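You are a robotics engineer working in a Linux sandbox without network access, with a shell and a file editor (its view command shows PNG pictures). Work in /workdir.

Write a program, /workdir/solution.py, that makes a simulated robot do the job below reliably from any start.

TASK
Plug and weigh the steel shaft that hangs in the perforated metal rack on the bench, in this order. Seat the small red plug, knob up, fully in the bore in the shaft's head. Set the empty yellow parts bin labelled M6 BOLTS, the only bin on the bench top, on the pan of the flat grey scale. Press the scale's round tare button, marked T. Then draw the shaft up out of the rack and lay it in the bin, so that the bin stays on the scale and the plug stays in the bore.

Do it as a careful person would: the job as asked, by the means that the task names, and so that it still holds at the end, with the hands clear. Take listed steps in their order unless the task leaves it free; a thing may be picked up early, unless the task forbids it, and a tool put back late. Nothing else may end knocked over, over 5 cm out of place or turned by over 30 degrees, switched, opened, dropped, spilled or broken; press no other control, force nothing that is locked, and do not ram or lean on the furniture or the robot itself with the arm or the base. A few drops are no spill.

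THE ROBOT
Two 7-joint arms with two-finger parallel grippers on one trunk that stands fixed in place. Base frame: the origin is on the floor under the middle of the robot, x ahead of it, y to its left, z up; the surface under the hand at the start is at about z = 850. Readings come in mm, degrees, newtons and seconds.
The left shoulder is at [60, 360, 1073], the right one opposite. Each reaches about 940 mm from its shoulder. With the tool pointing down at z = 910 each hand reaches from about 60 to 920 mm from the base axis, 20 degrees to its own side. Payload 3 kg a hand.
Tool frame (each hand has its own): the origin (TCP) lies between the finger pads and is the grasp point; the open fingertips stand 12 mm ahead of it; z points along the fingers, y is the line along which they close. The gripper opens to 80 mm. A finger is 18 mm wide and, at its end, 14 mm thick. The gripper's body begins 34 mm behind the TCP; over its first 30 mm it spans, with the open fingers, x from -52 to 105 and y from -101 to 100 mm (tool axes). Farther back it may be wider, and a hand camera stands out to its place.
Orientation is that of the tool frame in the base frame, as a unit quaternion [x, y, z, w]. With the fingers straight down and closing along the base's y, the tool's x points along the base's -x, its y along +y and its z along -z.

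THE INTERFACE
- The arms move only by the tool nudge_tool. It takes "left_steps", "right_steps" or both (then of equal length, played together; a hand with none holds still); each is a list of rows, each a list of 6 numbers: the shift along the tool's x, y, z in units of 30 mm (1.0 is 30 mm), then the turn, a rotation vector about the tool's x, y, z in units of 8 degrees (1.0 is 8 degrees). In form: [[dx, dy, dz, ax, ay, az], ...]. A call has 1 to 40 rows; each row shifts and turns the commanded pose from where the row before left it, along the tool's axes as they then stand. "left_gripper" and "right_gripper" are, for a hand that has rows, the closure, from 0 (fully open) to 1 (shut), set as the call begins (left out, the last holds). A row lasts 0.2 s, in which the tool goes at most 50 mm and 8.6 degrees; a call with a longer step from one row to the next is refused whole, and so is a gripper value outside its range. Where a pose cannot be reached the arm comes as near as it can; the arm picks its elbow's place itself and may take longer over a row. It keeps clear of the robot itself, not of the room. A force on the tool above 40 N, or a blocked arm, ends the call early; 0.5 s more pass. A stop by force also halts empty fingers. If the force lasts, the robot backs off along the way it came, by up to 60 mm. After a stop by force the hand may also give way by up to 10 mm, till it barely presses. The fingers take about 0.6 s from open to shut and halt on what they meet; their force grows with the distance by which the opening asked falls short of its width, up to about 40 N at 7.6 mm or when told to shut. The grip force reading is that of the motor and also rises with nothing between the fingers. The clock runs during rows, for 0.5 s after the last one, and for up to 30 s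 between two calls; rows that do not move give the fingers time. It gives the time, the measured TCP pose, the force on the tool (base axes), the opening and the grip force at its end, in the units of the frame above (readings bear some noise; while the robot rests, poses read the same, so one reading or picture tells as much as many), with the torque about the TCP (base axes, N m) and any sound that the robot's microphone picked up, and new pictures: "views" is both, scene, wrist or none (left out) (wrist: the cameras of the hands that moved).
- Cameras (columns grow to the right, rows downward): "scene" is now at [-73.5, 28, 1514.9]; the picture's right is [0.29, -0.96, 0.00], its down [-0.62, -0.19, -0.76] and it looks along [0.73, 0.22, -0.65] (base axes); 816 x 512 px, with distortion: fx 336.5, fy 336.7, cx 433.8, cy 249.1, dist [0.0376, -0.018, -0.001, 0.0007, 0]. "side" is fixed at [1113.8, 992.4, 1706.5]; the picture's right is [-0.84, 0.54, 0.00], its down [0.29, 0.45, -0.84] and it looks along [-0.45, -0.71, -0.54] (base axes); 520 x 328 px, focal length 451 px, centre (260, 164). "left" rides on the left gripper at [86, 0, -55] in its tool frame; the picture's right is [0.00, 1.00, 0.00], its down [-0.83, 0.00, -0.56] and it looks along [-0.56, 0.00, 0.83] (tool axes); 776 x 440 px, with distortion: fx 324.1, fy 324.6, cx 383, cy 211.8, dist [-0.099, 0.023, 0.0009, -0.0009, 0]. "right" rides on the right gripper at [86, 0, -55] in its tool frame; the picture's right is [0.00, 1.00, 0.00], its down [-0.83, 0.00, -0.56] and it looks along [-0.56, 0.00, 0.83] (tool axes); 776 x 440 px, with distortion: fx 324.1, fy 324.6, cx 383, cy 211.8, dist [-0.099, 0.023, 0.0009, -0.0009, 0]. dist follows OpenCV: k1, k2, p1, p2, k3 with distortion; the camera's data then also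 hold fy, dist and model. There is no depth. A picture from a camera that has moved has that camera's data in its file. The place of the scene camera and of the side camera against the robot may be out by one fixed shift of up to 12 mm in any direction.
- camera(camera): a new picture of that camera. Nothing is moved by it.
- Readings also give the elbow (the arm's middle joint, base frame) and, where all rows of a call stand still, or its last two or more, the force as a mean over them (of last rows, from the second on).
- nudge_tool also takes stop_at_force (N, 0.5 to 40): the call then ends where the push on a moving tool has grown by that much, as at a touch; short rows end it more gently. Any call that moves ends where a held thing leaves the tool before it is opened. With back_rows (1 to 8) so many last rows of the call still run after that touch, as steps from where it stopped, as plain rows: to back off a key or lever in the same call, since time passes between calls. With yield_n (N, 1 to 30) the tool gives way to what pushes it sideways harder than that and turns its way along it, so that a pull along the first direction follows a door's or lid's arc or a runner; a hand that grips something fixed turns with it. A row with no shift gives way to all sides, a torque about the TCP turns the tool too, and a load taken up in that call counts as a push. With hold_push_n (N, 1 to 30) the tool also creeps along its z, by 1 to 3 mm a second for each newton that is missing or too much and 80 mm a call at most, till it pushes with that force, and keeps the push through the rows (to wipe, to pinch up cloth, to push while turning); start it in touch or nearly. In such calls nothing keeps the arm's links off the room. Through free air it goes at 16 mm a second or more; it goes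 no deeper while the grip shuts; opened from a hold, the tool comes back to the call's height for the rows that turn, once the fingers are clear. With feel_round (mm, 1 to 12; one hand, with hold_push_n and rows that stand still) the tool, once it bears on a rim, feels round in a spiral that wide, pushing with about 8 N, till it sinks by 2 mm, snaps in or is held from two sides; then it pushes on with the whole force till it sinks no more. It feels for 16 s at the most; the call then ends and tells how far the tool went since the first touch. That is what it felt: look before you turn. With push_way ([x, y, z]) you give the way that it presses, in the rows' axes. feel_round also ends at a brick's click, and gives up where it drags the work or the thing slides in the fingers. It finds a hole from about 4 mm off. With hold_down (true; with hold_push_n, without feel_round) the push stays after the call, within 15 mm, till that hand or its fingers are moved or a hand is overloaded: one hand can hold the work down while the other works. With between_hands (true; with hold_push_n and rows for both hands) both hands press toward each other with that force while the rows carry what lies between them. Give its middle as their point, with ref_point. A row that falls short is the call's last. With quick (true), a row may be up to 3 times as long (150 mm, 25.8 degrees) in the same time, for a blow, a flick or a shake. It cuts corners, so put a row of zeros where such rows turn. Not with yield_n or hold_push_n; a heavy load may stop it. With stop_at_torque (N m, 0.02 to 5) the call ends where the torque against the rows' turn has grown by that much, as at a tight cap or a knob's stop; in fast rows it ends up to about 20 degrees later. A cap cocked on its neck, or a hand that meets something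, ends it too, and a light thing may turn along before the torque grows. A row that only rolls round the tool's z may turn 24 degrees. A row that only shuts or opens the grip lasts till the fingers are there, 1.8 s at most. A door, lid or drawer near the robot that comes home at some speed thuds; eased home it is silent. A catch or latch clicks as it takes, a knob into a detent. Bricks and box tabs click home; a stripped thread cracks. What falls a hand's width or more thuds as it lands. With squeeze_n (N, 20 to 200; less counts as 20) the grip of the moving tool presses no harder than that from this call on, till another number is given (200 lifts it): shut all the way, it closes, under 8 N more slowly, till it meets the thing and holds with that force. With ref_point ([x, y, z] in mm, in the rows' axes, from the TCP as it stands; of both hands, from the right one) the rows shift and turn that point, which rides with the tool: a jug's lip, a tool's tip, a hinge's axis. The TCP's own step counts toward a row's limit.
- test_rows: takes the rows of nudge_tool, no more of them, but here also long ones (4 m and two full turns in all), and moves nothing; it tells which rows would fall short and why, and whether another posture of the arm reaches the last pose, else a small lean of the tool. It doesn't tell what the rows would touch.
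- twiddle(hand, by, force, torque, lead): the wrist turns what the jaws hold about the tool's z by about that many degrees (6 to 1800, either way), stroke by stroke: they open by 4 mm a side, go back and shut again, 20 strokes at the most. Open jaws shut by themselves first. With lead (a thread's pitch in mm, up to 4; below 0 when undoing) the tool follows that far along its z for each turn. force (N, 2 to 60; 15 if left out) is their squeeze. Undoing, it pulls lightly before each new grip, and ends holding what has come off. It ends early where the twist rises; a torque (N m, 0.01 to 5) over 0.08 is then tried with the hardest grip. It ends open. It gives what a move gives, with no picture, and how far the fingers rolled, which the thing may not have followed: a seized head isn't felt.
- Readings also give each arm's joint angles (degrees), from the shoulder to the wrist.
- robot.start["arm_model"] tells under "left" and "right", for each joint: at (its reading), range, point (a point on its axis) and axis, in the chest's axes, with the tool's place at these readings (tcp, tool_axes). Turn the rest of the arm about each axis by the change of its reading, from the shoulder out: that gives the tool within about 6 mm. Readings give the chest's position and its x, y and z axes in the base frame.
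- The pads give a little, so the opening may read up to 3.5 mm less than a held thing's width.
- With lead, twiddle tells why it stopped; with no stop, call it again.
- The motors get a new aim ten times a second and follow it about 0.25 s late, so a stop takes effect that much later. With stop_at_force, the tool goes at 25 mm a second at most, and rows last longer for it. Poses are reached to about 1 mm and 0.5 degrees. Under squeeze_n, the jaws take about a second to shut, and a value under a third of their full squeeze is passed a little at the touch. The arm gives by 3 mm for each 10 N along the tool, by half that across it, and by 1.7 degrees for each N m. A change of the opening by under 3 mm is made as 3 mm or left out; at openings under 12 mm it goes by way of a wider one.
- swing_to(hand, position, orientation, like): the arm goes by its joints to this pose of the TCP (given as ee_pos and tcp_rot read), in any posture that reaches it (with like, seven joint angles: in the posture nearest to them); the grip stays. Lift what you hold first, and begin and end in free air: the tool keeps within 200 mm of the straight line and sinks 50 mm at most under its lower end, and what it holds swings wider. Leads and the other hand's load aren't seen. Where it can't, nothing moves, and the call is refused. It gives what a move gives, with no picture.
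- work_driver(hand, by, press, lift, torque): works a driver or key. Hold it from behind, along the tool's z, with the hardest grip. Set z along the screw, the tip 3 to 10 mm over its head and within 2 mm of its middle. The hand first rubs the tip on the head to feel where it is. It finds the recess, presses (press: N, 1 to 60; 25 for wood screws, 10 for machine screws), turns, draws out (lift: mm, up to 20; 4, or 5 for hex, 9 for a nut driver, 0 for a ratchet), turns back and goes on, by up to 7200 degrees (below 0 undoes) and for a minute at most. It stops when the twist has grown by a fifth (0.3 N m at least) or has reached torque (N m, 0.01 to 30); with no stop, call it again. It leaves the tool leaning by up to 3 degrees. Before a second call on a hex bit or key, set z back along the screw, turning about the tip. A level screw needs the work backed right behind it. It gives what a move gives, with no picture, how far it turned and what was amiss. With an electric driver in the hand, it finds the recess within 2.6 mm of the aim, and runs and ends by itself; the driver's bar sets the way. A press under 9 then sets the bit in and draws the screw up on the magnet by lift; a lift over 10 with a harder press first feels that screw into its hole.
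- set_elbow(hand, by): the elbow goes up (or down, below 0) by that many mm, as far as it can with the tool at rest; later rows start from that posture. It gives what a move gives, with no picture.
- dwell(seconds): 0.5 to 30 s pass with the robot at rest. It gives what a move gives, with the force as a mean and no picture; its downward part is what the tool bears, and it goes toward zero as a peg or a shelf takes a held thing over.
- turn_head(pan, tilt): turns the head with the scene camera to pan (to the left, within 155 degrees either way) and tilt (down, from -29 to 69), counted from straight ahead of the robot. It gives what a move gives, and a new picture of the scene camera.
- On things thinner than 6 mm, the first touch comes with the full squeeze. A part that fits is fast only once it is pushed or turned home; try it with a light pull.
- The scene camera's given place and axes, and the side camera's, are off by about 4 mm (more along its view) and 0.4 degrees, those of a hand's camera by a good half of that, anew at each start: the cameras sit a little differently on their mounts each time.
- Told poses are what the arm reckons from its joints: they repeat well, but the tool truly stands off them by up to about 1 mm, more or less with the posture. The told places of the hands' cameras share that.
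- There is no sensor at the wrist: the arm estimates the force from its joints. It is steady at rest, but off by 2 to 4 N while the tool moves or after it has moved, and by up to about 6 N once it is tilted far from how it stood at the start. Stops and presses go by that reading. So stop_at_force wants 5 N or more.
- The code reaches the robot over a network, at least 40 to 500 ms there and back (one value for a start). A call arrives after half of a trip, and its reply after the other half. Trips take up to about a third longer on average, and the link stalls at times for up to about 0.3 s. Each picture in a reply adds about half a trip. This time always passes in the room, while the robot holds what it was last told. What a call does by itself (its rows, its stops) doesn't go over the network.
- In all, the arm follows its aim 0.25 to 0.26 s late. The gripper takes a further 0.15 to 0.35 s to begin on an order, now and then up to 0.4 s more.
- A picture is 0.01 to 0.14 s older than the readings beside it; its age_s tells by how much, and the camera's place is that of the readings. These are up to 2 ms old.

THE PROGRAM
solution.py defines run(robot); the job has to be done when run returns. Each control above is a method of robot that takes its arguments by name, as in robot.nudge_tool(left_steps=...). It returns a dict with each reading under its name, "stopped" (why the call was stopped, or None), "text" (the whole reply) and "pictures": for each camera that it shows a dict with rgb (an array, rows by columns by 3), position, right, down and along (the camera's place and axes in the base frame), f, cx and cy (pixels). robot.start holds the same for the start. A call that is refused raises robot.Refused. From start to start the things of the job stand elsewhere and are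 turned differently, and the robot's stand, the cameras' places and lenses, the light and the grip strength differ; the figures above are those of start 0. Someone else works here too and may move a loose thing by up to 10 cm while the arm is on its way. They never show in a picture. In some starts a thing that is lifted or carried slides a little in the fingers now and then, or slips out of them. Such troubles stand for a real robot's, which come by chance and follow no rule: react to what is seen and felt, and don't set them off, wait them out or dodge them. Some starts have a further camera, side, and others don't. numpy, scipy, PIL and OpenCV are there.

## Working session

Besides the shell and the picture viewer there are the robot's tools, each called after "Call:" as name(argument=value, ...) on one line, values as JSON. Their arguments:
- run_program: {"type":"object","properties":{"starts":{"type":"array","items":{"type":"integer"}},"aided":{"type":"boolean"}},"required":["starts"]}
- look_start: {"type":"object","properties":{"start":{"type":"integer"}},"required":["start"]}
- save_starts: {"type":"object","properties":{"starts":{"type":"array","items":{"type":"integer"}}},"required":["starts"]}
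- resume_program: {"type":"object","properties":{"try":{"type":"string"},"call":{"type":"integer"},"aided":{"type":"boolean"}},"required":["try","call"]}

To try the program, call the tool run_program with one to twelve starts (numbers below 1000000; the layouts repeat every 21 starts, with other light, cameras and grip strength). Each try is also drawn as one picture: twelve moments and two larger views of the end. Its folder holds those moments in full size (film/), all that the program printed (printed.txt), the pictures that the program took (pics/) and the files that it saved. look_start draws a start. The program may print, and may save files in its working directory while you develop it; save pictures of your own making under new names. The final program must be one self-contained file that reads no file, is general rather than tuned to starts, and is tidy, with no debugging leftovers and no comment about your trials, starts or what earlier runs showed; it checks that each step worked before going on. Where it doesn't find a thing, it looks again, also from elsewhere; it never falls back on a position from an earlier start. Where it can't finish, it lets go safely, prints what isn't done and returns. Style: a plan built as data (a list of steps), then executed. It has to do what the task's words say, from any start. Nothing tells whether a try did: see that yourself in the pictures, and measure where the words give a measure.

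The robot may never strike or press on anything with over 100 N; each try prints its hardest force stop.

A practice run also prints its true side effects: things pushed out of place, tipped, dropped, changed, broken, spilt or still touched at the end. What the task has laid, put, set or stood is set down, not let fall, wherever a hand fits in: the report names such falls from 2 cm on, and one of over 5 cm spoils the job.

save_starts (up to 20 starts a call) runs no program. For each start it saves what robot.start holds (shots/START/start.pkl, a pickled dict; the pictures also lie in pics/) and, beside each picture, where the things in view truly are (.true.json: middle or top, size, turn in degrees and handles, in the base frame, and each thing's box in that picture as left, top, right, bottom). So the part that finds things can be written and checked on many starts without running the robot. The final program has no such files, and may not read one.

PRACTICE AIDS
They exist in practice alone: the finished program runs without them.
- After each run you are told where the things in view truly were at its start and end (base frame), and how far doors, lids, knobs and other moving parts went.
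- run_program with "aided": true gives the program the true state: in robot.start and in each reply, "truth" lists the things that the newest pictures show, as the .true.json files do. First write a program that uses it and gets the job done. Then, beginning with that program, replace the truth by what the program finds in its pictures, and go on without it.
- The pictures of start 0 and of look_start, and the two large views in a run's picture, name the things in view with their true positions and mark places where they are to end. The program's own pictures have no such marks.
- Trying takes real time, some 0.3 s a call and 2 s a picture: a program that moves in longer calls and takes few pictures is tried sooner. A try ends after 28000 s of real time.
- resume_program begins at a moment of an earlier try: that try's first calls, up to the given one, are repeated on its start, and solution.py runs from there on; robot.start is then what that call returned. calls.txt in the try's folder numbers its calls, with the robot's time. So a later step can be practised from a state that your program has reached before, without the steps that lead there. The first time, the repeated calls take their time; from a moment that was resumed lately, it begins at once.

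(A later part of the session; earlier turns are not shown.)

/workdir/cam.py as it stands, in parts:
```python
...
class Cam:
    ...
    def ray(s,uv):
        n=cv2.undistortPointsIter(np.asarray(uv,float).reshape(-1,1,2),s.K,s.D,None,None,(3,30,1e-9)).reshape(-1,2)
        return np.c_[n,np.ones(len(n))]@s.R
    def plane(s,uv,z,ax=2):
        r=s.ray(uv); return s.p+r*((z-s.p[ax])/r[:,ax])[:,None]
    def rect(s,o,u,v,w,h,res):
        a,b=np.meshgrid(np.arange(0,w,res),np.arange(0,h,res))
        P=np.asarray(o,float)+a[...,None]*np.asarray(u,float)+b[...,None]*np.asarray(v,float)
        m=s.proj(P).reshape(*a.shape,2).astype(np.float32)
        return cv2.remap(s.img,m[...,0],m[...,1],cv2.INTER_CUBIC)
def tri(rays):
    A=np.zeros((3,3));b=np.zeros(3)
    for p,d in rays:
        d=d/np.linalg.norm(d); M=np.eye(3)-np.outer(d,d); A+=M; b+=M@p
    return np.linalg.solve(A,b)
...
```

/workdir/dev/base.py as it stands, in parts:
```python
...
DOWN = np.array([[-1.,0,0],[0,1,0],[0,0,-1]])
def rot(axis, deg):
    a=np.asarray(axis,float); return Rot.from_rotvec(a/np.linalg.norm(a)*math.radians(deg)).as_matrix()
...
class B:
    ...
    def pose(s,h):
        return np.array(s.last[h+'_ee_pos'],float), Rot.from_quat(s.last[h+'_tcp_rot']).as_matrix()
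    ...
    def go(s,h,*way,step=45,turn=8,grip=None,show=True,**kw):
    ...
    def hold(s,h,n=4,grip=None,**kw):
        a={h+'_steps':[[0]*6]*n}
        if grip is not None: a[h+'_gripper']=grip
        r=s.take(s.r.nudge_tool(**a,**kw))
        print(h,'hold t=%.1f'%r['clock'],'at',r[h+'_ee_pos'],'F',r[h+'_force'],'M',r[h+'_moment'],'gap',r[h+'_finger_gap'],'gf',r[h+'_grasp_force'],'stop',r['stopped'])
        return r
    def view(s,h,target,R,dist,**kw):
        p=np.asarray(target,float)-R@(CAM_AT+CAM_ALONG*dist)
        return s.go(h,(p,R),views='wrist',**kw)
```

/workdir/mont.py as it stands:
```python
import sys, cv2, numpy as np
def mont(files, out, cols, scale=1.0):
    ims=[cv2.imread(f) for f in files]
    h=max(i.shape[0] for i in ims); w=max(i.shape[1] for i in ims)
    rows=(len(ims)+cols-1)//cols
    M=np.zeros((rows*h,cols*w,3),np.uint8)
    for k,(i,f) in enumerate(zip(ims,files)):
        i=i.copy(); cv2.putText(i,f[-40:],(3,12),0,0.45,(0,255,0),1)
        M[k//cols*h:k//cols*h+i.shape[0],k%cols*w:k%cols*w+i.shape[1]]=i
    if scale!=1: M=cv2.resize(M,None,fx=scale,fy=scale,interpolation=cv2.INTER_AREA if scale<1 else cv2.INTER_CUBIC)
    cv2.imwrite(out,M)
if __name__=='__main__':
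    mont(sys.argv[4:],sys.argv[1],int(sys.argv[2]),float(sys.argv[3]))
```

View /workdir/v/a.png

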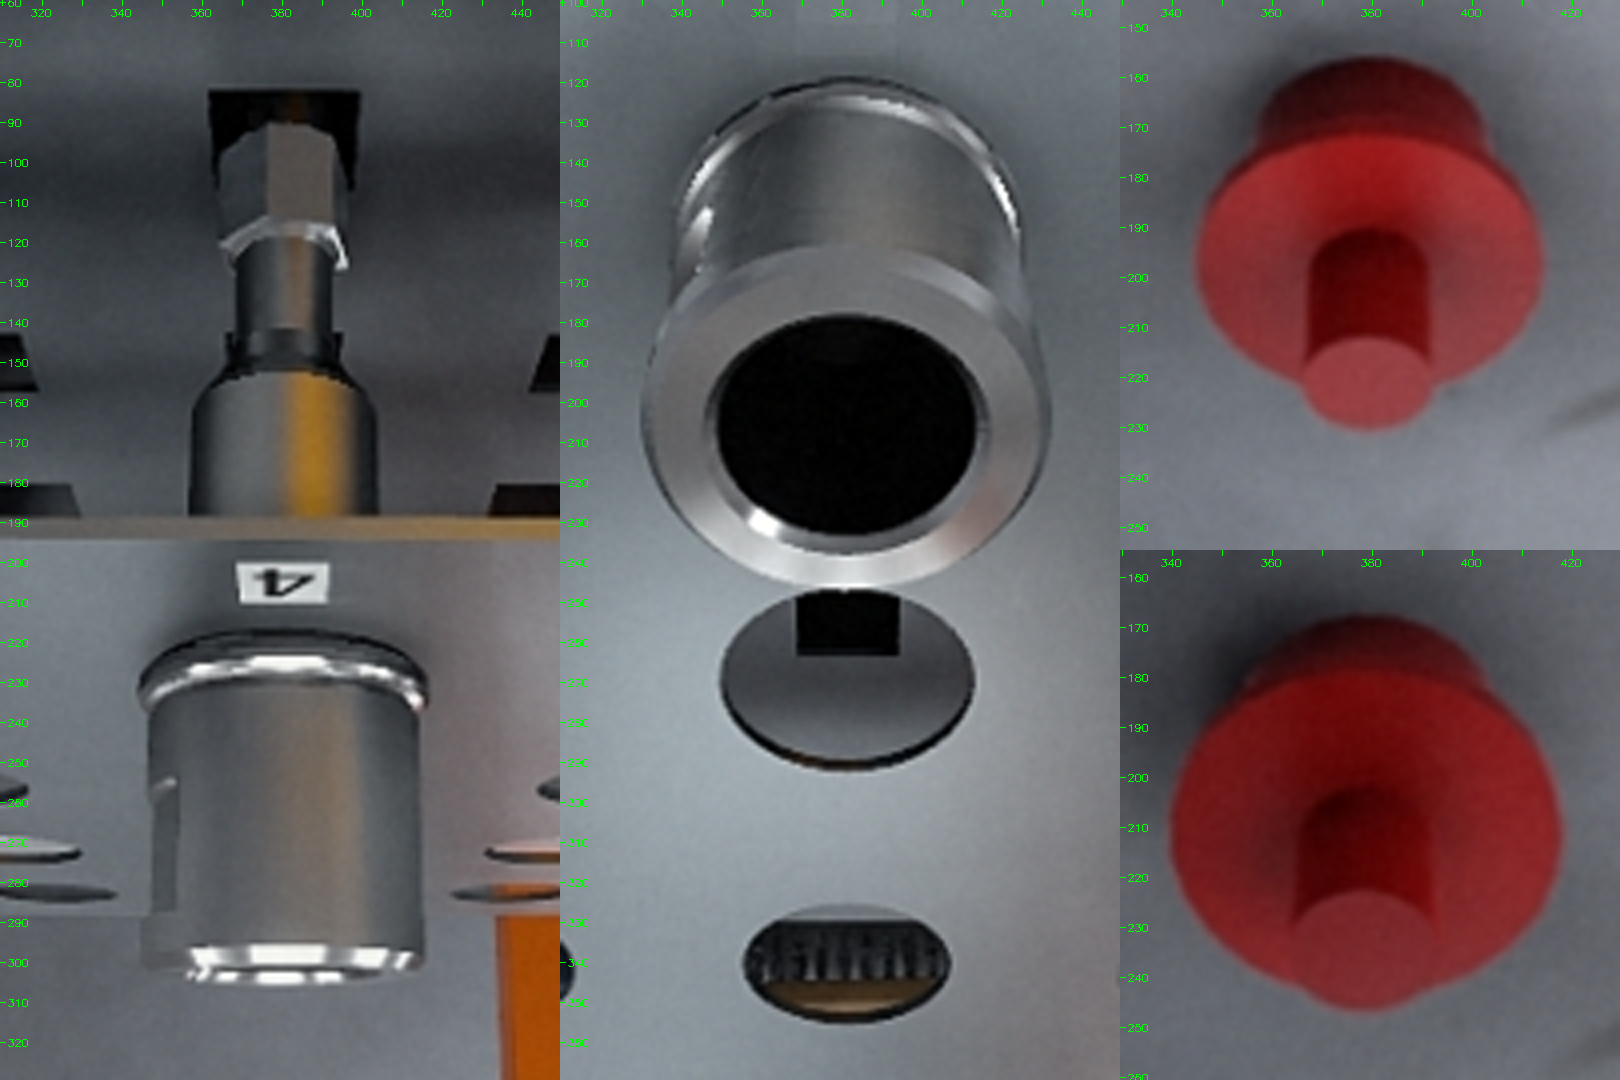

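```bash
cd /workdir; python3 - <<'E'
from cam import *
np.set_printoptions(precision=1,suppress=True)
P='runs/003_start0/pics/'
c=Cam(P+'020_left')
for n,uv in dict(hexL=[(364,118),(396,120)],neck=[(369,135),(392.5,135)],body=[(357,175),(404,175)],bodytop=[(357,163),(404,163)],flange=[(344,233),(417,233)],head=[(346.5,245),(414.5,245)],top=[(345,300),(416,300)],flat=[(347,259),(354,255)]).items():
    print(n,c.plane(uv,800,0).ravel())
c=Cam(P+'016_left')
print('bore',c.plane([(348.5,206),(413.5,206),(381,177.5),(381,233)],1036).ravel())
print('chamf',c.plane([(345.5,206),(417,206),(381,237.5)],1038).ravel())
print('outer',c.plane([(330,203),(432,203),(381,160),(381,246)],1036.5).ravel())
for z in (985,988,990,992):
    print(z,'hole',c.plane([(349.5,269),(413,269),(381,246.5),(381,292)],z).ravel())
c2=Cam(P+'020_left')
print('label4',tri([(c.p,c.ray([(382,82)])[0]),(c2.p,c2.ray([(380.5,205)])[0])]))
c=Cam(P+'005_right'); d=Cam(P+'003_right')
print('knobtop',tri([(c.p,c.ray([(379.2,221.2)])[0]),(d.p,d.ray([(377,211.5)])[0])]))
print(c.plane([(366,221),(392.3,221)],884))
for z in (866,868,870): print(z,'flange',c.plane([(344.5,196),(414.3,196),(379,171)],z).ravel())
print('knobbase',c.plane([(379,190)],637-6,0))
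print('stem',c.plane([(379,156)],850), c.plane([(357,173),(403,173)],637,0))
print(d.plane([(338.5,211),(417,211)],868))
# bin
a=Cam(P+'012_left'); b=Cam(P+'013_left')
pa=dict(b1=(245,99),b2=(220,279),k1=(480,130),f1=(527,148),k2=(455,316),f2=(503,313),fl1=(280,127),fl2=(262,263),fl3=(500,155))
pb=dict(b1=(214,136),b2=(240,290),k1=(493,169),f1=(547,161),k2=(445,308),f2=(489,292),fl2=(268,233),)
R=np.array([[np.cos(np.radians(172)),-np.sin(np.radians(172)),0],[np.sin(np.radians(172)),np.cos(np.radians(172)),0],[0,0,1]])
for k in pb:
    p=tri([(a.p,a.ray([pa[k]])[0]),(b.p,b.ray([pb[k]])[0])]); print(k,p,R.T@(p-[603,329,850]))
s=Cam(P+'007_right')
cv2.imwrite('v/a.png',s.rect([460,-140,868],[0,1,0],[1,0,0],220,300,0.3))
print('bench edge',s.plane([(380,62)],850))
print('disp',s.plane([(345,94),(419,94),(419,123),(345,123),(303,108),(325,108)],868))
E
```

```text
hexL [800.  168.  900.1 800.  192.6 902. ]
neck [800.  172.1 915.8 800.  189.8 915.8]
body [800.  164.1 949.5 800.  197.5 949.6]
bodytop [800.  163.8 939.8 800.  197.8 939.8]
flange [800.  156.7 992.6 800.  205.1 992.6]
head [ 800.   158.7 1000.8  800.   203.2 1000.8]
top [ 800.   159.  1035.9  800.   203.  1036. ]
flat [ 800.   159.4 1010.1  800.   163.8 1007.4]
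bore [ 798.3  167.2 1036.   798.3  195.3 1036.   784.5  181.3 1036.   813.
  181.2 1036. ]
chamf [ 797.   166.2 1038.   797.   196.5 1038.   814.1  181.2 1038. ]
outer [ 796.5  159.4 1036.5  796.5  203.1 1036.5  776.4  181.4 1036.5  820.4
  181.1 1036.5]
985 hole [885.3 157.9 985.  885.3 203.3 985.  864.3 180.5 985.  909.3 180.3 985. ]
988 hole [882.4 158.3 988.  882.4 202.9 988.  861.7 180.5 988.  906.  180.3 988. ]
990 hole [880.4 158.6 990.  880.4 202.6 990.  860.1 180.6 990.  903.7 180.3 990. ]
992 hole [878.5 158.9 992.  878.5 202.4 992.  858.4 180.6 992.  901.5 180.3 992. ]
label4 [756.6 181.4 990.3]
knobtop [ 636.6 -282.7  883.4]
[[ 635.8 -288.8  884. ]
 [ 635.9 -277.1  884. ]]
866 flange [ 636.7 -300.   866.   636.9 -265.9  866.   621.7 -282.9  866. ]
868 flange [ 634.9 -299.7  868.   635.2 -266.1  868.   620.2 -282.9  868. ]
870 flange [ 633.2 -299.4  870.   633.4 -266.4  870.   618.7 -282.9  870. ]
knobbase [[ 631.  -283.   868.4]]
stem [[ 624.4 -283.1  850. ]] [[ 637.  -295.   847.2]
 [ 637.  -270.5  847.4]]
[[ 636.4 -299.1  868. ]
 [ 636.4 -265.9  868. ]]
b1 [510.9 217.9 937.7] [ 75.7 122.9  87.7]
b2 [657.3 198.7 938.7] [-71.9 121.4  88.7]
k1 [536.2 407.5 937.9] [ 77.1 -68.5  87.9]
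f1 [543.8 461.2 907.7] [  77.1 -122.6   57.7]
k2 [687.  389.8 934. ] [-74.8 -71.9  84. ]
f2 [693.1 440.2 908.9] [ -73.7 -122.7   58.9]
fl2 [657.6 200.9 853.2] [-71.9 119.2   3.2]
bench edge [[471.7 -32.8 850. ]]
disp [[507.  -61.  868. ]
 [507.   -1.  868. ]
 [530.9  -1.2 868. ]
 [530.9 -60.8 868. ]
 [518.2 -95.1 868. ]
 [518.4 -77.1 868. ]]
```

View /workdir/v/a.png

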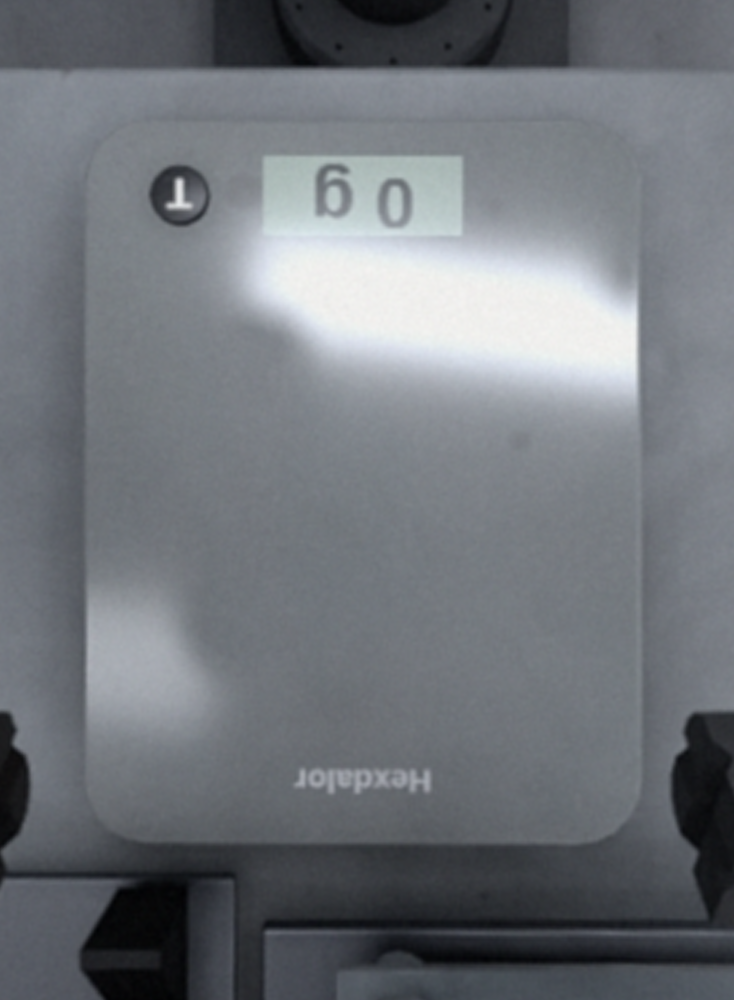

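```bash
cd /workdir; cat >> dev/base.py <<'E'
def tool(az,tilt,spin=0):
    return rot(Z,az)@rot(Y,-tilt)@DOWN@rot(Z,spin)
SH={'left':np.array([60,360,1073.]),'right':np.array([60,-360,1073.])}
def azim(h,p):
    d=np.asarray(p)-SH[h]; return math.degrees(math.atan2(d[1],d[0]))
E
cat > dev/e2.py <<'E'
def run(robot):
    b=B(robot)
    plug=np.array([637,-281,850.]); sh=np.array([800,182,1038.])
    b.go('left',([450,130,1100.],DOWN))
    R=tool(90,56)
    b.go('right',([500,-200,1150.],tool(60,30)))
    b.view('right',[430,130,1160],R,330)
    b.go('left',([450,130,1100.],tool(90,0)),views='wrist'); robot.camera(camera='right')
    b.go('left',([450,130,1100.],DOWN),grip=1,views='wrist'); robot.camera(camera='right')
    b.go('right',([500,-200,1150.],tool(60,30)),([400,-520,1200.],DOWN))
    h='left'
    R=tool(azim(h,plug),28)
    g=plug+[0,0,34.5]
    b.go(h,(g+[0,0,70]-R[:,2]*20,R),grip=0.5,views='wrist')
    b.go(h,(g+[0,0,25],R),step=20,views='wrist')
    b.go(h,(g,R),step=10,stop_at_force=8,views='wrist')
    b.hold(h,6,grip=1,views='wrist')
    b.go(h,(g+[0,0,40],R),step=15,views='wrist')
    R=tool(azim(h,sh),28)
    t=sh+[0,0,34.5]
    b.go(h,([600,-100,1110],R),(t+[-30,0,30],R),step=30,views='wrist')
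    b.go(h,(t+[0,0,15],R),step=15,views='wrist')
    print(b.truth['red bore plug'],b.truth['steel shaft'])
    for i in range(6):
        p,_=b.pose(h)
        r=b.go(h,([t[0],t[1],max(p[2]-10,t[2]-25)],R),step=3,stop_at_force=8,views='wrist')
        print(b.truth['red bore plug'],b.truth['steel shaft'])
        if r['stopped']: print(r['text']); break
    r=b.hold(h,12,hold_push_n=25,push_way=list(R.T@[0,0,-1]),views='wrist'); print(r['text'])
    print(b.truth['red bore plug'],b.truth['steel shaft'])
    b.hold(h,5,grip=0.5,views='wrist')
    b.go(h,(t+[-20,0,40],R),step=15,views='wrist')
    print(b.truth['red bore plug'],b.truth['steel shaft'])
E
cat dev/base.py dev/e2.py > solution.py
```

```text
(no output)
```

Call:
run_program(starts=[0], aided=true)

```text
start 0: the program ran to its end; ended at 59 s after 23 calls; force stops 0; side effects: none; picture: runs/004_start0/film.png
truly, at the start (base frame, mm): red bore plug middle [637.0, -281.0, 867.0], turned -26.0 degrees; shaft bore at A4 top [800.0, 182.0, 999.0], turned -90.0 degrees; yellow parts bin middle [603.0, 329.0, 893.0], turned 172.0 degrees; kitchen scale pan top [623.0, -30.0, 868.0], turned -90.0 degrees; kitchen scale tare button middle [519.0, -85.0, 869.0], slid to -0.0 (shut 0.0, open 2.0); steel shaft middle [800.0, 182.0, 948.0], turned -16.0 degrees; kitchen scale middle [605.0, -30.0, 859.0], turned -90.0 degrees
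truly, at the end (base frame, mm): red bore plug middle [635.0, -280.0, 867.0], turned -23.0 degrees; shaft bore at A4 top [800.0, 182.0, 999.0], turned -91.0 degrees; yellow parts bin middle [603.0, 329.0, 893.0], turned 172.0 degrees; kitchen scale pan top [623.0, -30.0, 868.0], turned -90.0 degrees; kitchen scale tare button middle [519.0, -85.0, 869.0], slid to -0.0 (shut 0.0, open 2.0); steel shaft middle [800.0, 182.0, 948.0], turned -17.0 degrees; kitchen scale middle [605.0, -30.0, 859.0], turned -90.0 degrees; clamp wedge bolt middle [970.0, 540.0, 1138.0], slid to 0.0 (shut 0.0, open 72.0); wire brush middle [1160.0, 250.0, 870.0], turned -87.0 degrees
truly, parts that move: kitchen scale tare button slides from 0 (shut) to 2 (open) mm: -0 at the start, -0 to -0 on the way, -0 at the end; right bench drawer slides from 0 (shut) to 340 (open) mm: 0 at the start, 0 to 0 on the way, 0 at the end; clamp wedge bolt slides from 0 (shut) to 72 (open) mm: 0 at the start, 0 to 0 on the way, 0 at the end
8.9]
right_ee_pos: [400.9, -520.1, 1197.4]
right_tcp_rot: [-0.002, 1.0, 0.004, 0.001]
right_force: [-0.8, 0.2, -1.1]
right_moment: [0.0, 0.03, 0.11]
right_finger_gap: 79.9
right_grasp_force: 0.0
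right_joint angles: [-15.0, -33.3, -8.0, 131.9, -4.0, 81.3, -21.3]
right_elbow: [-45.0, -344.2, 1381.9]
left joints allow a turn about the tool's z of: [240.0, -140.0]
chest position: [-0.1, -0.1, 1073.0]
chest axes: [[1.0, 0.0, 0.0001], [0.0, 1.0, 0.0], [-0.0001, 0.0, 1.0]]
head pan, tilt: [17.2, 40.5]
stopped in row 3 (left hand): the force on the tool changed by as much as was asked; the commanded pose now lies on the row's line, as far along as the tool got
left hold t=53.2 at [800.8, 182.8, 1053.5] F [-1.4, 1.8, 24.7] M [0.38, -0.03, 0.1] gap 0.0 gf 31.1 stop None
clock: 53.2
left_ee_pos: [800.8, 182.8, 1053.5]
left_tcp_rot: [0.115, 0.961, -0.027, 0.248]
left_force: [-1.4, 1.8, 24.7]
left_mean force: [-1.24, 1.67, 21.92]
left_moment: [0.38, -0.03, 0.1]
left_finger_gap: 0.0
left_grasp_force: 31.1
left_joint angles: [7.1, 26.5, 7.2, 94.7, -6.0, 30.2, 3.6]
left_elbow: [271.0, 323.3, 1318.9]
right_ee_pos: [400.4, -520.4, 1197.5]
right_tcp_rot: [-0.002, 1.0, 0.004, 0.001]
right_force: [-0.6, 0.3, -1.0]
right_mean force: [-0.67, 0.21, -1.0]
right_moment: [-0.02, 0.05, 0.1]
right_finger_gap: 79.9
right_grasp_force: 0.1
right_joint angles: [-15.0, -33.4, -8.0, 131.9, -4.0, 81.3, -21.3]
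right_elbow: [-45.0, -344.2, 1381.9]
left joints allow a turn about the tool's z of: [240.0, -150.0]
chest position: [-0.5, 0.1, 1073.1]
chest axes: [[1.0, 0.0, 0.0007], [0.0, 1.0, 0.0001], [-0.0007, -0.0001, 1.0]]
head pan, tilt: [17.2, 40.5]
{'name': 'red bore plug', 'centre': [635.0, -280.0, 867.0], 'size': [34.0, 34.0, 34.0], 'yaw': -23.0, 'tilt': 0, 'foot_top_z': [850.0, 884.0]} {'name': 'steel shaft', 'centre': [800.0, 182.0, 948.0], 'size': [47.0, 47.0, 180.0], 'yaw': -16.0, 'tilt': 1, 'foot_top_z': [858.0, 1038.0]}
left hold t=56.5 at [801.2, 182.4, 1054.0] F [-0.5, 1.6, 1.0] M [-0.03, 0.01, 0.05] gap 40.0 gf 0.1 stop None
left t=58.7 at [ 780.3  182.7 1095.1] err [  0.3   0.7 -17.4] ang 1.0 F [0.5, 2.0, -0.5] M [-0.05, 0.07, 0.02] gap 40.0 gf 0.0 J [6.5, 21.0, 8.3, 96.0, -4.2, 36.2, 2.8] stop None
{'name': 'red bore plug', 'centre': [635.0, -280.0, 867.0], 'size': [34.0, 34.0, 34.0], 'yaw': -23.0, 'tilt': 0, 'foot_top_z': [850.0, 884.0]} {'name': 'steel shaft', 'centre': [800.0, 182.0, 948.0], 'size': [47.0, 47.0, 180.0], 'yaw': -17.0, 'tilt': 0, 'foot_top_z': [858.0, 1038.0]}
```

```bash
cd /workdir; D=$(ls -d runs/*|tail -1); echo $D; grep -v -E '^(left_|right_|chest|head|clock)' $D/printed.txt | cut -c1-330; ls $D/pics/*.png
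```

```text
runs/004_start0
left t=2.0 at [ 449.3  130.1 1099.5] err [-0.7  0.1 -0.5] ang 0.3 F [0.5, 0.8, 1.5] M [-0.12, 0.02, 0.07] gap 79.9 gf 0.1 J [9.6, -18.7, 19.4, 133.3, 6.6, 64.7, 25.1] stop None
right t=4.9 at [ 500.1 -200.5 1149.4] err [ 0.1 -0.5 -0.6] ang 0.2 F [1.1, -0.1, -0.4] M [0.15, -0.01, 0.04] gap 79.9 gf 0.1 J [18.7, -27.3, -3.8, 141.9, 26.7, 46.3, -60.5] stop None
right t=7.0 at [ 430.1 -105.5 1201.1] err [0.1 0.9 1.2] ang 0.4 F [1.4, 0.6, -1.0] M [0.3, 0.24, -0.05] gap 79.9 gf 0.1 J [38.0, -32.7, -16.1, 142.7, 52.9, 56.0, -93.2] stop None
left t=10.5 at [ 449.7  129.6 1099.5] err [-0.3 -0.4 -0.5] ang 0.3 F [2.2, 1.2, 0.3] M [-0.12, 0.3, 0.0] gap 79.9 gf 0.1 J [-3.3, -20.5, 31.0, 132.9, 11.4, 65.6, 111.5] stop None
left t=14.8 at [ 450.7  129.3 1099.7] err [ 0.7 -0.7 -0.3] ang 0.2 F [-0.4, 0.2, 0.1] M [0.08, -0.11, 0.05] gap 0.0 gf 31.2 J [10.1, -18.5, 18.9, 133.0, 6.6, 64.7, 25.1] stop None
right t=19.6 at [ 401.1 -520.9 1197.2] err [ 1.1 -0.9 -2.8] ang 0.5 F [-2.2, 0.3, -1.3] M [0.08, -0.28, -0.03] gap 79.9 gf 0.1 J [-15.1, -33.4, -8.0, 131.9, -3.9, 81.3, -21.3] stop None
left t=23.6 at [ 630.3 -274.   973.6] err [-0.4  0.   1.4] ang 0.2 F [-0.6, 2.3, 0.2] M [-0.21, 0.12, -0.05] gap 40.0 gf 0.1 J [33.3, 53.2, 23.2, 64.6, -26.7, 38.3, 12.4] stop None
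left t=25.6 at [ 637.6 -280.4  909.7] err [0.6 0.6 0.2] ang 0.4 F [-0.9, 2.1, 0.8] M [-0.06, -0.04, -0.01] gap 40.0 gf 0.0 J [34.9, 60.9, 21.5, 59.8, -27.3, 35.1, 11.6] stop None
left t=27.6 at [ 636.7 -281.1  885.1] err [-0.3 -0.1  0.6] ang 0.2 F [-0.7, 1.7, 1.3] M [-0.02, -0.01, 0.14] gap 40.0 gf 0.1 J [35.7, 63.1, 20.4, 59.1, -27.6, 33.4, 12.6] stop None
left hold t=31.1 at [636.8, -281.1, 885.3] F [-0.8, 1.8, 2.7] M [-0.04, -0.03, 0.14] gap 11.1 gf 40.1 stop None
left t=32.9 at [ 636.6 -281.3  922.5] err [-0.4 -0.3 -2. ] ang 0.2 F [0.0, 0.9, 0.8] M [-0.01, 0.05, 0.13] gap 0.0 gf 31.0 J [35.2, 59.7, 21.3, 59.9, -26.7, 36.2, 12.1] stop stopped in row 3 (left hand): the held thing left the tool; the commanded pose is now the measured one
left t=38.0 at [ 770.4  181.  1104.7] err [ 0.4 -1.   2.2] ang 0.2 F [-0.2, 0.9, -0.1] M [0.04, 0.07, 0.15] gap 0.0 gf 31.5 J [6.7, 18.6, 8.3, 98.5, -4.7, 35.1, 3.4] stop None
left t=39.7 at [ 800.3  181.8 1087.2] err [ 0.3 -0.2 -0.3] ang 0.1 F [-1.2, 0.8, 0.8] M [0.16, 0.03, 0.18] gap 0.0 gf 30.9 J [6.8, 24.7, 7.8, 91.9, -5.3, 35.6, 3.0] stop None
{'name': 'red bore plug', 'centre': [635.0, -280.0, 867.0], 'size': [34.0, 34.0, 34.0], 'yaw': -23.0, 'tilt': 0, 'foot_top_z': [850.0, 884.0]} {'name': 'steel shaft', 'centre': [800.0, 182.0, 948.0], 'size': [47.0, 47.0, 180.0], 'yaw': -16.0, 'tilt': 0, 'foot_top_z': [858.0, 1038.0]}
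left t=41.5 at [ 800.1  182.1 1076.6] err [ 0.1  0.1 -0.6] ang 0.1 F [-0.5, 0.1, 1.9] M [0.18, 0.09, 0.21] gap 0.0 gf 31.1 J [6.9, 25.2, 7.7, 92.8, -5.5, 34.2, 3.2] stop None
{'name': 'red bore plug', 'centre': [635.0, -280.0, 867.0], 'size': [34.0, 34.0, 34.0], 'yaw': -23.0, 'tilt': 0, 'foot_top_z': [850.0, 884.0]} {'name': 'steel shaft', 'centre': [800.0, 182.0, 948.0], 'size': [47.0, 47.0, 180.0], 'yaw': -16.0, 'tilt': 0, 'foot_top_z': [858.0, 1038.0]}
left t=43.5 at [ 799.6  182.4 1066.5] err [-0.4  0.4 -0.1] ang 0.5 F [-0.7, 0.3, 1.9] M [0.08, 0.09, 0.23] gap 0.0 gf 31.2 J [7.2, 25.6, 7.3, 93.7, -5.8, 33.0, 4.0] stop None
{'name': 'red bore plug', 'centre': [635.0, -280.0, 867.0], 'size': [34.0, 34.0, 34.0], 'yaw': -23.0, 'tilt': 0, 'foot_top_z': [850.0, 884.0]} {'name': 'steel shaft', 'centre': [800.0, 182.0, 948.0], 'size': [47.0, 47.0, 180.0], 'yaw': -16.0, 'tilt': 0, 'foot_top_z': [858.0, 1038.0]}
left t=45.4 at [ 800.1  181.7 1056.6] err [ 0.1 -0.3  0.1] ang 0.1 F [-0.8, 0.8, 2.9] M [0.08, 0.17, 0.25] gap 0.0 gf 30.8 J [7.0, 26.3, 7.5, 94.1, -5.8, 31.8, 3.5] stop None
{'name': 'red bore plug', 'centre': [635.0, -280.0, 867.0], 'size': [34.0, 34.0, 34.0], 'yaw': -23.0, 'tilt': 0, 'foot_top_z': [850.0, 884.0]} {'name': 'steel shaft', 'centre': [800.0, 182.0, 948.0], 'size': [47.0, 47.0, 180.0], 'yaw': -16.0, 'tilt': 0, 'foot_top_z': [858.0, 1038.0]}
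left t=47.4 at [ 800.4  182.6 1053.6] err [0.4 0.6 6.1] ang 0.3 F [-1.0, 0.7, 10.4] M [0.22, 0.08, 0.23] gap 0.0 gf 31.5 J [7.0, 26.5, 7.4, 94.5, -5.8, 31.1, 3.4] stop None
{'name': 'red bore plug', 'centre': [635.0, -280.0, 867.0], 'size': [34.0, 34.0, 34.0], 'yaw': -23.0, 'tilt': 0, 'foot_top_z': [850.0, 884.0]} {'name': 'steel shaft', 'centre': [800.0, 182.0, 948.0], 'size': [47.0, 47.0, 180.0], 'yaw': -16.0, 'tilt': 0, 'foot_top_z': [858.0, 1038.0]}
left t=49.6 at [ 800.9  182.5 1053.6] err [0.9 0.5 6.1] ang 0.1 F [-0.5, 1.0, 3.9] M [0.11, 0.12, 0.11] gap 0.0 gf 31.1 J [6.9, 26.6, 7.5, 94.2, -5.6, 31.5, 3.3] stop stopped in row 3 (left hand): the force on the tool changed by as much as was asked; the commanded pose now lies on the row's line, as far along as the tool got
{'name': 'red bore plug', 'centre': [635.0, -280.0, 867.0], 'size': [34.0, 34.0, 34.0], 'yaw': -23.0, 'tilt': 0, 'foot_top_z': [850.0, 884.0]} {'name': 'steel shaft', 'centre': [800.0, 182.0, 948.0], 'size': [47.0, 47.0, 180.0], 'yaw': -16.0, 'tilt': 0, 'foot_top_z': [858.0, 1038.0]}
left joints allow a turn about the tool's z of: [240.0, -140.0]
stopped in row 3 (left hand): the force on the tool changed by as much as was asked; the commanded pose now lies on the row's line, as far along as the tool got
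left hold t=53.2 at [800.8, 182.8, 1053.5] F [-1.4, 1.8, 24.7] M [0.38, -0.03, 0.1] gap 0.0 gf 31.1 stop None
left joints allow a turn about the tool's z of: [240.0, -150.0]
{'name': 'red bore plug', 'centre': [635.0, -280.0, 867.0], 'size': [34.0, 34.0, 34.0], 'yaw': -23.0, 'tilt': 0, 'foot_top_z': [850.0, 884.0]} {'name': 'steel shaft', 'centre': [800.0, 182.0, 948.0], 'size': [47.0, 47.0, 180.0], 'yaw': -16.0, 'tilt': 1, 'foot_top_z': [858.0, 1038.0]}
left hold t=56.5 at [801.2, 182.4, 1054.0] F [-0.5, 1.6, 1.0] M [-0.03, 0.01, 0.05] gap 40.0 gf 0.1 stop None
left t=58.7 at [ 780.3  182.7 1095.1] err [  0.3   0.7 -17.4] ang 1.0 F [0.5, 2.0, -0.5] M [-0.05, 0.07, 0.02] gap 40.0 gf 0.0 J [6.5, 21.0, 8.3, 96.0, -4.2, 36.2, 2.8] stop None
{'name': 'red bore plug', 'centre': [635.0, -280.0, 867.0], 'size': [34.0, 34.0, 34.0], 'yaw': -23.0, 'tilt': 0, 'foot_top_z': [850.0, 884.0]} {'name': 'steel shaft', 'centre': [800.0, 182.0, 948.0], 'size': [47.0, 47.0, 180.0], 'yaw': -17.0, 'tilt': 0, 'foot_top_z': [858.0, 1038.0]}
runs/004_start0/pics/000_left.png
runs/004_start0/pics/000_right.png
runs/004_start0/pics/000_scene.png
runs/004_start0/pics/000_side.png
runs/004_start0/pics/003_right.png
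runs/004_start0/pics/005_left.png
runs/004_start0/pics/006_right.png
runs/004_start0/pics/007_left.png
runs/004_start0/pics/009_right.png
runs/004_start0/pics/011_left.png
runs/004_start0/pics/013_left.png
runs/004_start0/pics/014_left.png
runs/004_start0/pics/015_left.png
runs/004_start0/pics/017_left.png
runs/004_start0/pics/018_left.png
runs/004_start0/pics/020_left.png
runs/004_start0/pics/021_left.png
runs/004_start0/pics/022_left.png
runs/004_start0/pics/024_left.png
runs/004_start0/pics/025_left.png
runs/004_start0/pics/026_left.png
runs/004_start0/pics/028_left.png
runs/004_start0/pics/029_left.png
runs/004_start0/pics/031_left.png
```

```bash
cd /workdir; P=runs/004_start0/pics; python3 mont.py v/a.png 2 1 $P/00{3,6,9}_right.png $P/007_left.png $P/01{4,5,7}_left.png $P/026_left.png
```

```text
(no output)
```

View /workdir/v/a.png

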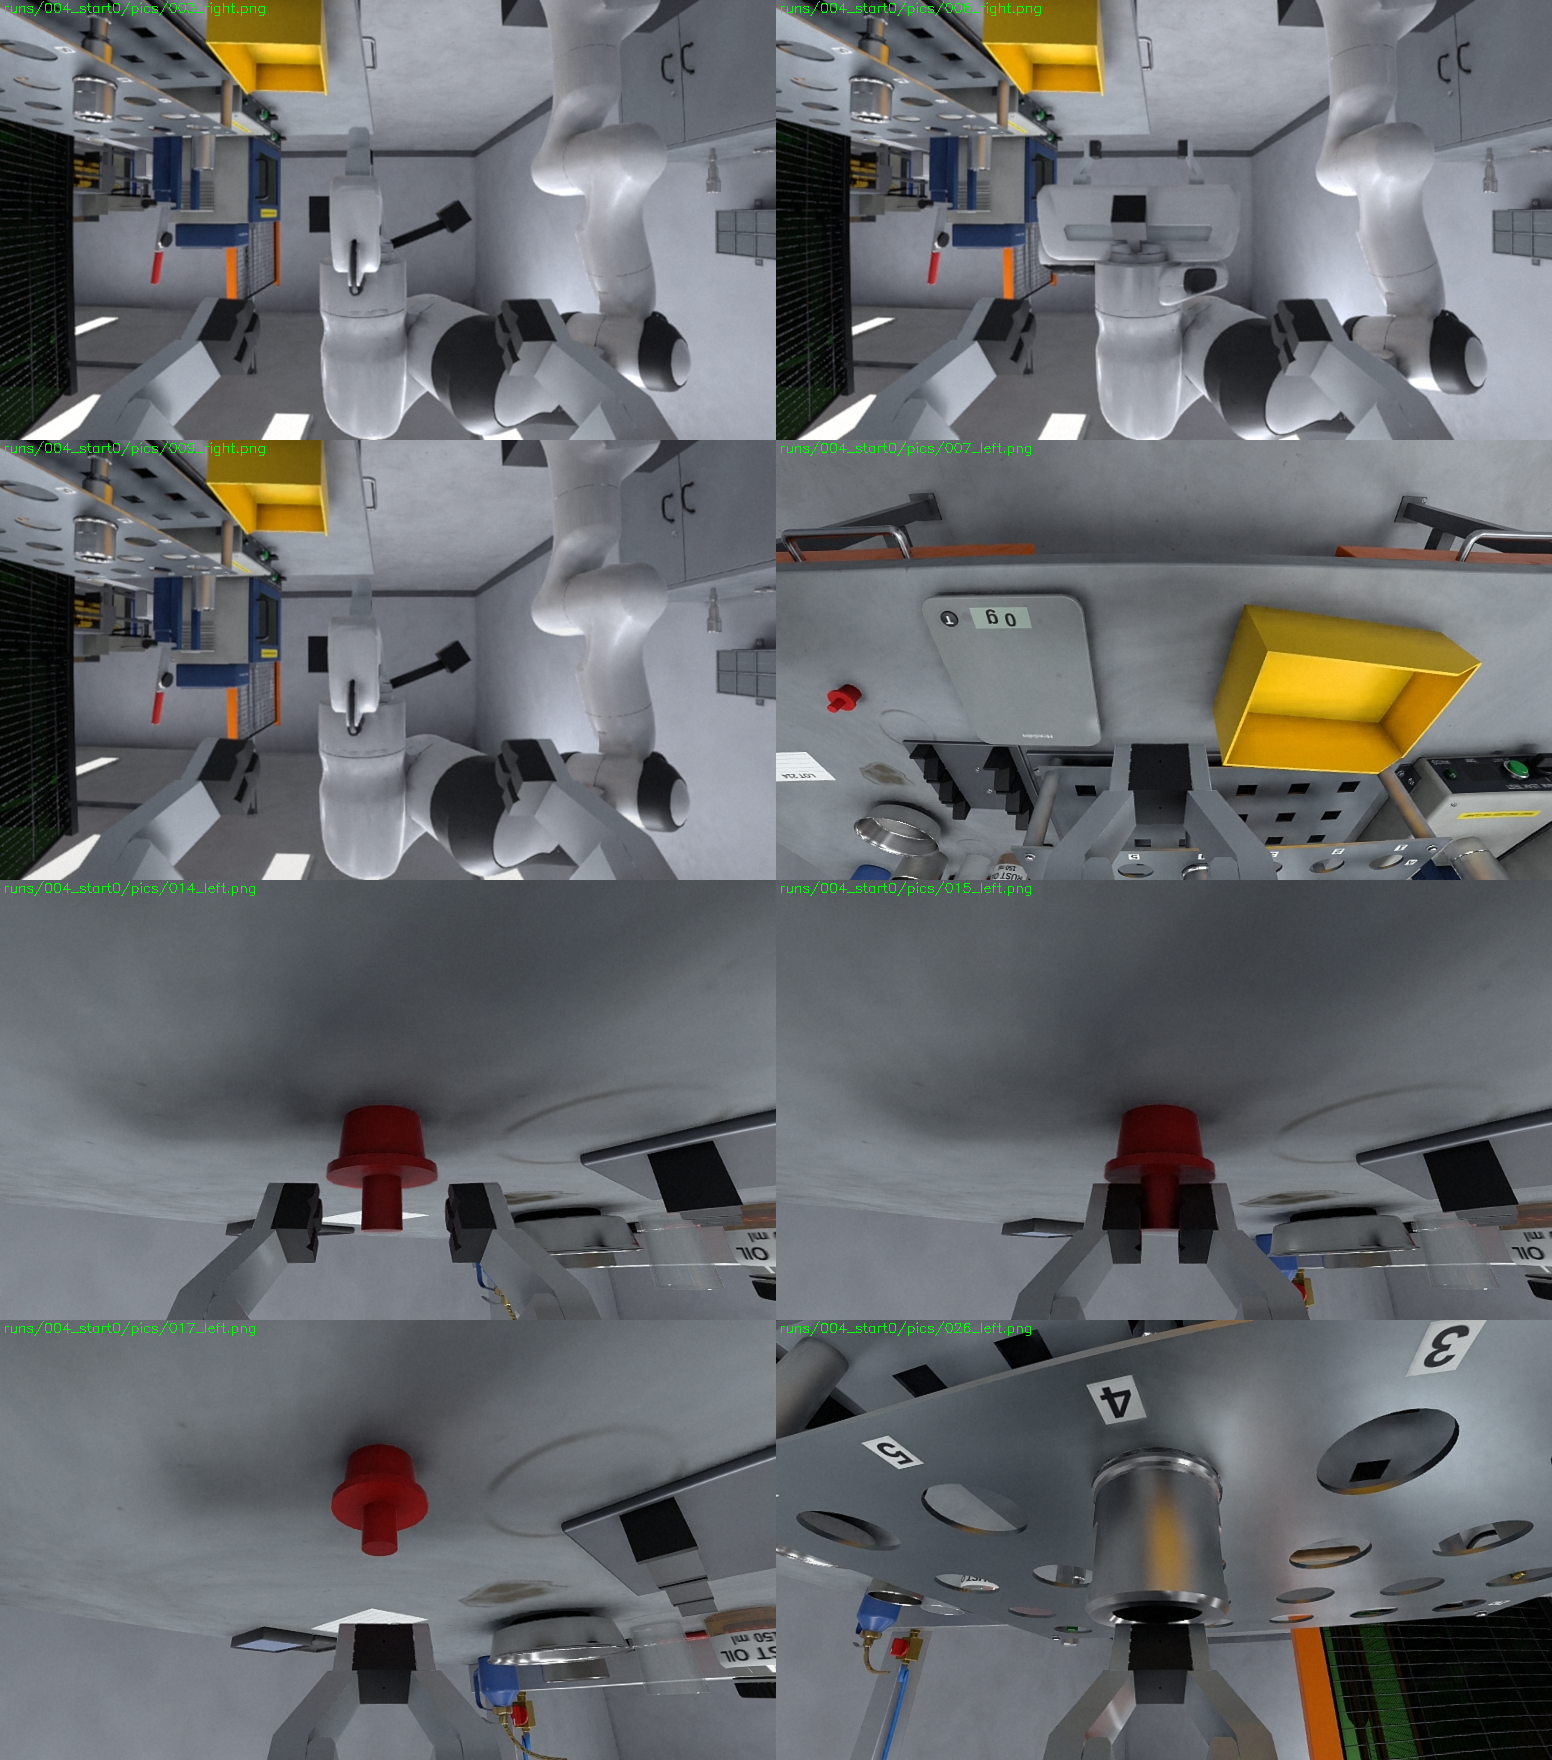

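```bash
cd /workdir; cat > dev/e3.py <<'E'
def run(robot):
    b=B(robot)
    def T(*ns):
        for n in ns:
            t=b.truth[n]; print('     TRUE',n,t.get('centre'),t.get('yaw'),t.get('tilt'),t.get('foot_top_z'))
    sh=np.array([800,182,1038.])
    b.go('right',([400,-520,1200.],DOWN))
    h='left'
    for k in range(4):
        plug=np.array(b.truth['red bore plug']['centre']); plug[2]=850
        R=tool(azim(h,plug),28)
        g=plug+[0,0,34]
        if k==0: b.go(h,([520,-100,1100],R))
        b.go(h,(g+[0,0,30],R),grip=0.5)
        b.go(h,(g,R),step=10,stop_at_force=8)
        b.hold(h,6,grip=1)
        r=b.go(h,(g+[0,0,15],R),step=5)
        if not r['stopped']: r=b.go(h,(g+[0,0,50],R),step=15,views='wrist')
        T('red bore plug')
        if r[h+'_finger_gap']>5: break
    R=tool(azim(h,sh),28)
    t=sh+[0,0,34]
    b.go(h,([600,-100,1110],R),(t+[-30,0,30],R),step=30,views='wrist')
    b.go(h,(t+[0,0,15],R),step=15,views='wrist')
    T('red bore plug','steel shaft')
    for dz in (-3,-8,-11,-14,-16,-18,-20,-22):
        r=b.go(h,(t+[0,0,dz],R),step=3,views='wrist' if dz in(-8,-14,-22) else 'none')
        T('red bore plug','steel shaft')
        if r['stopped']: print(r['text']); break
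        if 'sound' in r['text']: print(r['text'])
    r=b.hold(h,12,hold_push_n=28,push_way=list(R.T@[0,0,-1]),views='wrist'); print(r['text'])
    T('red bore plug','steel shaft')
    b.hold(h,5,grip=0.5,views='wrist')
    b.go(h,(t+[-20,0,40],R),step=15,views='wrist')
    T('red bore plug','steel shaft')
E
cat dev/base.py dev/e3.py > solution.py; cat > last.sh <<'E'
D=$(ls -d runs/*|tail -${1:-1}|head -1); echo $D; grep -v -E '^(left_|right_|chest|head|clock|(left|right) joints)' $D/printed.txt | cut -c1-${2:-260}; ls $D/pics/ | grep png | tr '\n' ' '
E
chmod +x last.sh
```

```text
(no output)
```

Call:
run_program(starts=[0], aided=true)

```text
start 0: the program ran to its end; ended at 44 s after 20 calls; force stops 0; side effects: none; picture: runs/005_start0/film.png
truly, at the start (base frame, mm): red bore plug middle [637.0, -281.0, 867.0], turned -26.0 degrees; shaft bore at A4 top [800.0, 182.0, 999.0], turned -90.0 degrees; yellow parts bin middle [603.0, 329.0, 893.0], turned 172.0 degrees; kitchen scale pan top [623.0, -30.0, 868.0], turned -90.0 degrees; kitchen scale tare button middle [519.0, -85.0, 869.0], slid to -0.0 (shut 0.0, open 2.0); steel shaft middle [800.0, 182.0, 948.0], turned -16.0 degrees; kitchen scale middle [605.0, -30.0, 859.0], turned -90.0 degrees
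truly, at the end (base frame, mm): red bore plug middle [800.0, 182.0, 1039.0], turned 13.0 degrees; shaft bore at A4 top [800.0, 182.0, 999.0], turned -91.0 degrees; yellow parts bin middle [603.0, 329.0, 893.0], turned 172.0 degrees; kitchen scale pan top [623.0, -30.0, 868.0], turned -90.0 degrees; kitchen scale tare button middle [519.0, -85.0, 869.0], slid to -0.0 (shut 0.0, open 2.0); steel shaft middle [800.0, 182.0, 948.0], turned -17.0 degrees; kitchen scale middle [605.0, -30.0, 859.0], turned -90.0 degrees; clamp wedge bolt middle [970.0, 540.0, 1138.0], slid to 0.0 (shut 0.0, open 72.0); wire brush middle [1160.0, 250.0, 870.0], turned -87.0 degrees
truly, parts that move: kitchen scale tare button slides from 0 (shut) to 2 (open) mm: -0 at the start, -0 to -0 on the way, -0 at the end; right bench drawer slides from 0 (shut) to 340 (open) mm: 0 at the start, 0 to 0 on the way, 0 at the end; clamp wedge bolt slides from 0 (shut) to 72 (open) mm: 0 at the start, 0 to 0 on the way, 0 at the end
]
left t=31.7 at [ 799.7  181.9 1055.4] err [-0.3 -0.1  1.4] ang 0.5 F [-0.6, 1.4, 4.8] M [0.02, 0.14, 0.0] gap 32.2 gf 39.7 J [14.1, 26.1, -0.6, 94.4, 0.1, 31.3, -0.3] stop None
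     TRUE red bore plug [801.0, 183.0, 1040.0] 13.0 1 [1023.0, 1057.0]
     TRUE steel shaft [800.0, 182.0, 948.0] -16.0 0 [858.0, 1038.0]
left t=33.1 at [ 800.3  181.7 1055.1] err [ 0.3 -0.3  3.1] ang 0.6 F [-0.6, 1.0, 7.8] M [0.07, 0.12, 0.05] gap 32.2 gf 40.0 J [13.8, 26.2, -0.4, 94.4, 0.7, 31.1, -0.2] stop None
     TRUE red bore plug [801.0, 182.0, 1039.0] 14.0 0 [1022.0, 1056.0]
     TRUE steel shaft [801.0, 182.0, 948.0] -16.0 0 [858.0, 1038.0]
left t=34.4 at [ 799.6  181.5 1054.9] err [-0.4 -0.5  4.9] ang 0.5 F [-0.2, 0.1, 13.2] M [0.02, 0.22, 0.08] gap 32.2 gf 40.1 J [13.6, 26.2, -0.1, 94.3, 1.0, 31.6, -0.8] stop None
     TRUE red bore plug [800.0, 182.0, 1039.0] 13.0 0 [1022.0, 1056.0]
     TRUE steel shaft [800.0, 182.0, 948.0] -16.0 0 [858.0, 1038.0]
left hold t=38.0 at [799.9, 181.5, 1054.8] F [-1.0, 0.3, 29.1] M [0.07, 0.2, 0.08] gap 32.2 gf 40.5 stop None
clock: 38.0
left_ee_pos: [799.9, 181.5, 1054.8]
left_tcp_rot: [0.116, 0.962, -0.033, 0.246]
left_force: [-1.0, 0.3, 29.1]
left_mean force: [-1.06, 0.65, 26.42]
left_moment: [0.07, 0.2, 0.08]
left_finger_gap: 32.2
left_grasp_force: 40.5
left_joint angles: [13.5, 26.2, -0.1, 94.8, 0.9, 30.2, -0.9]
left_elbow: [267.0, 309.9, 1320.1]
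right_ee_pos: [399.4, -520.4, 1199.9]
right_tcp_rot: [0.0, 1.0, 0.0, 0.001]
right_force: [0.5, -0.5, -0.5]
right_mean force: [0.46, -0.47, -0.56]
right_moment: [0.08, 0.13, -0.17]
right_finger_gap: 79.9
right_grasp_force: 0.1
right_joint angles: [-6.2, -34.5, -14.5, 131.6, -8.2, 82.1, -17.0]
right_elbow: [-54.8, -368.0, 1379.0]
left joints allow a turn about the tool's z of: [240.0, -150.0]
chest position: [-0.7, -0.3, 1073.0]
chest axes: [[1.0, 0.0, 0.0008], [0.0, 1.0, 0.0002], [-0.0008, -0.0002, 1.0]]
head pan, tilt: [17.2, 40.5]
     TRUE red bore plug [801.0, 182.0, 1039.0] 13.0 0 [1022.0, 1056.0]
     TRUE steel shaft [800.0, 182.0, 948.0] -16.0 0 [858.0, 1038.0]
left hold t=41.4 at [800.3, 181.2, 1055.0] F [-0.3, 0.9, 0.7] M [0.1, 0.09, 0.06] gap 40.2 gf 0.1 stop None
left t=43.5 at [ 780.5  182.5 1091.6] err [  0.5   0.5 -20.4] ang 1.2 F [-0.2, 1.0, -0.9] M [-0.03, 0.0, 0.15] gap 40.2 gf 0.1 J [14.7, 21.1, -0.9, 96.1, -0.9, 35.9, 1.2] stop None
     TRUE red bore plug [800.0, 182.0, 1039.0] 13.0 0 [1022.0, 1056.0]
     TRUE steel shaft [800.0, 182.0, 948.0] -17.0 0 [858.0, 1038.0]
```

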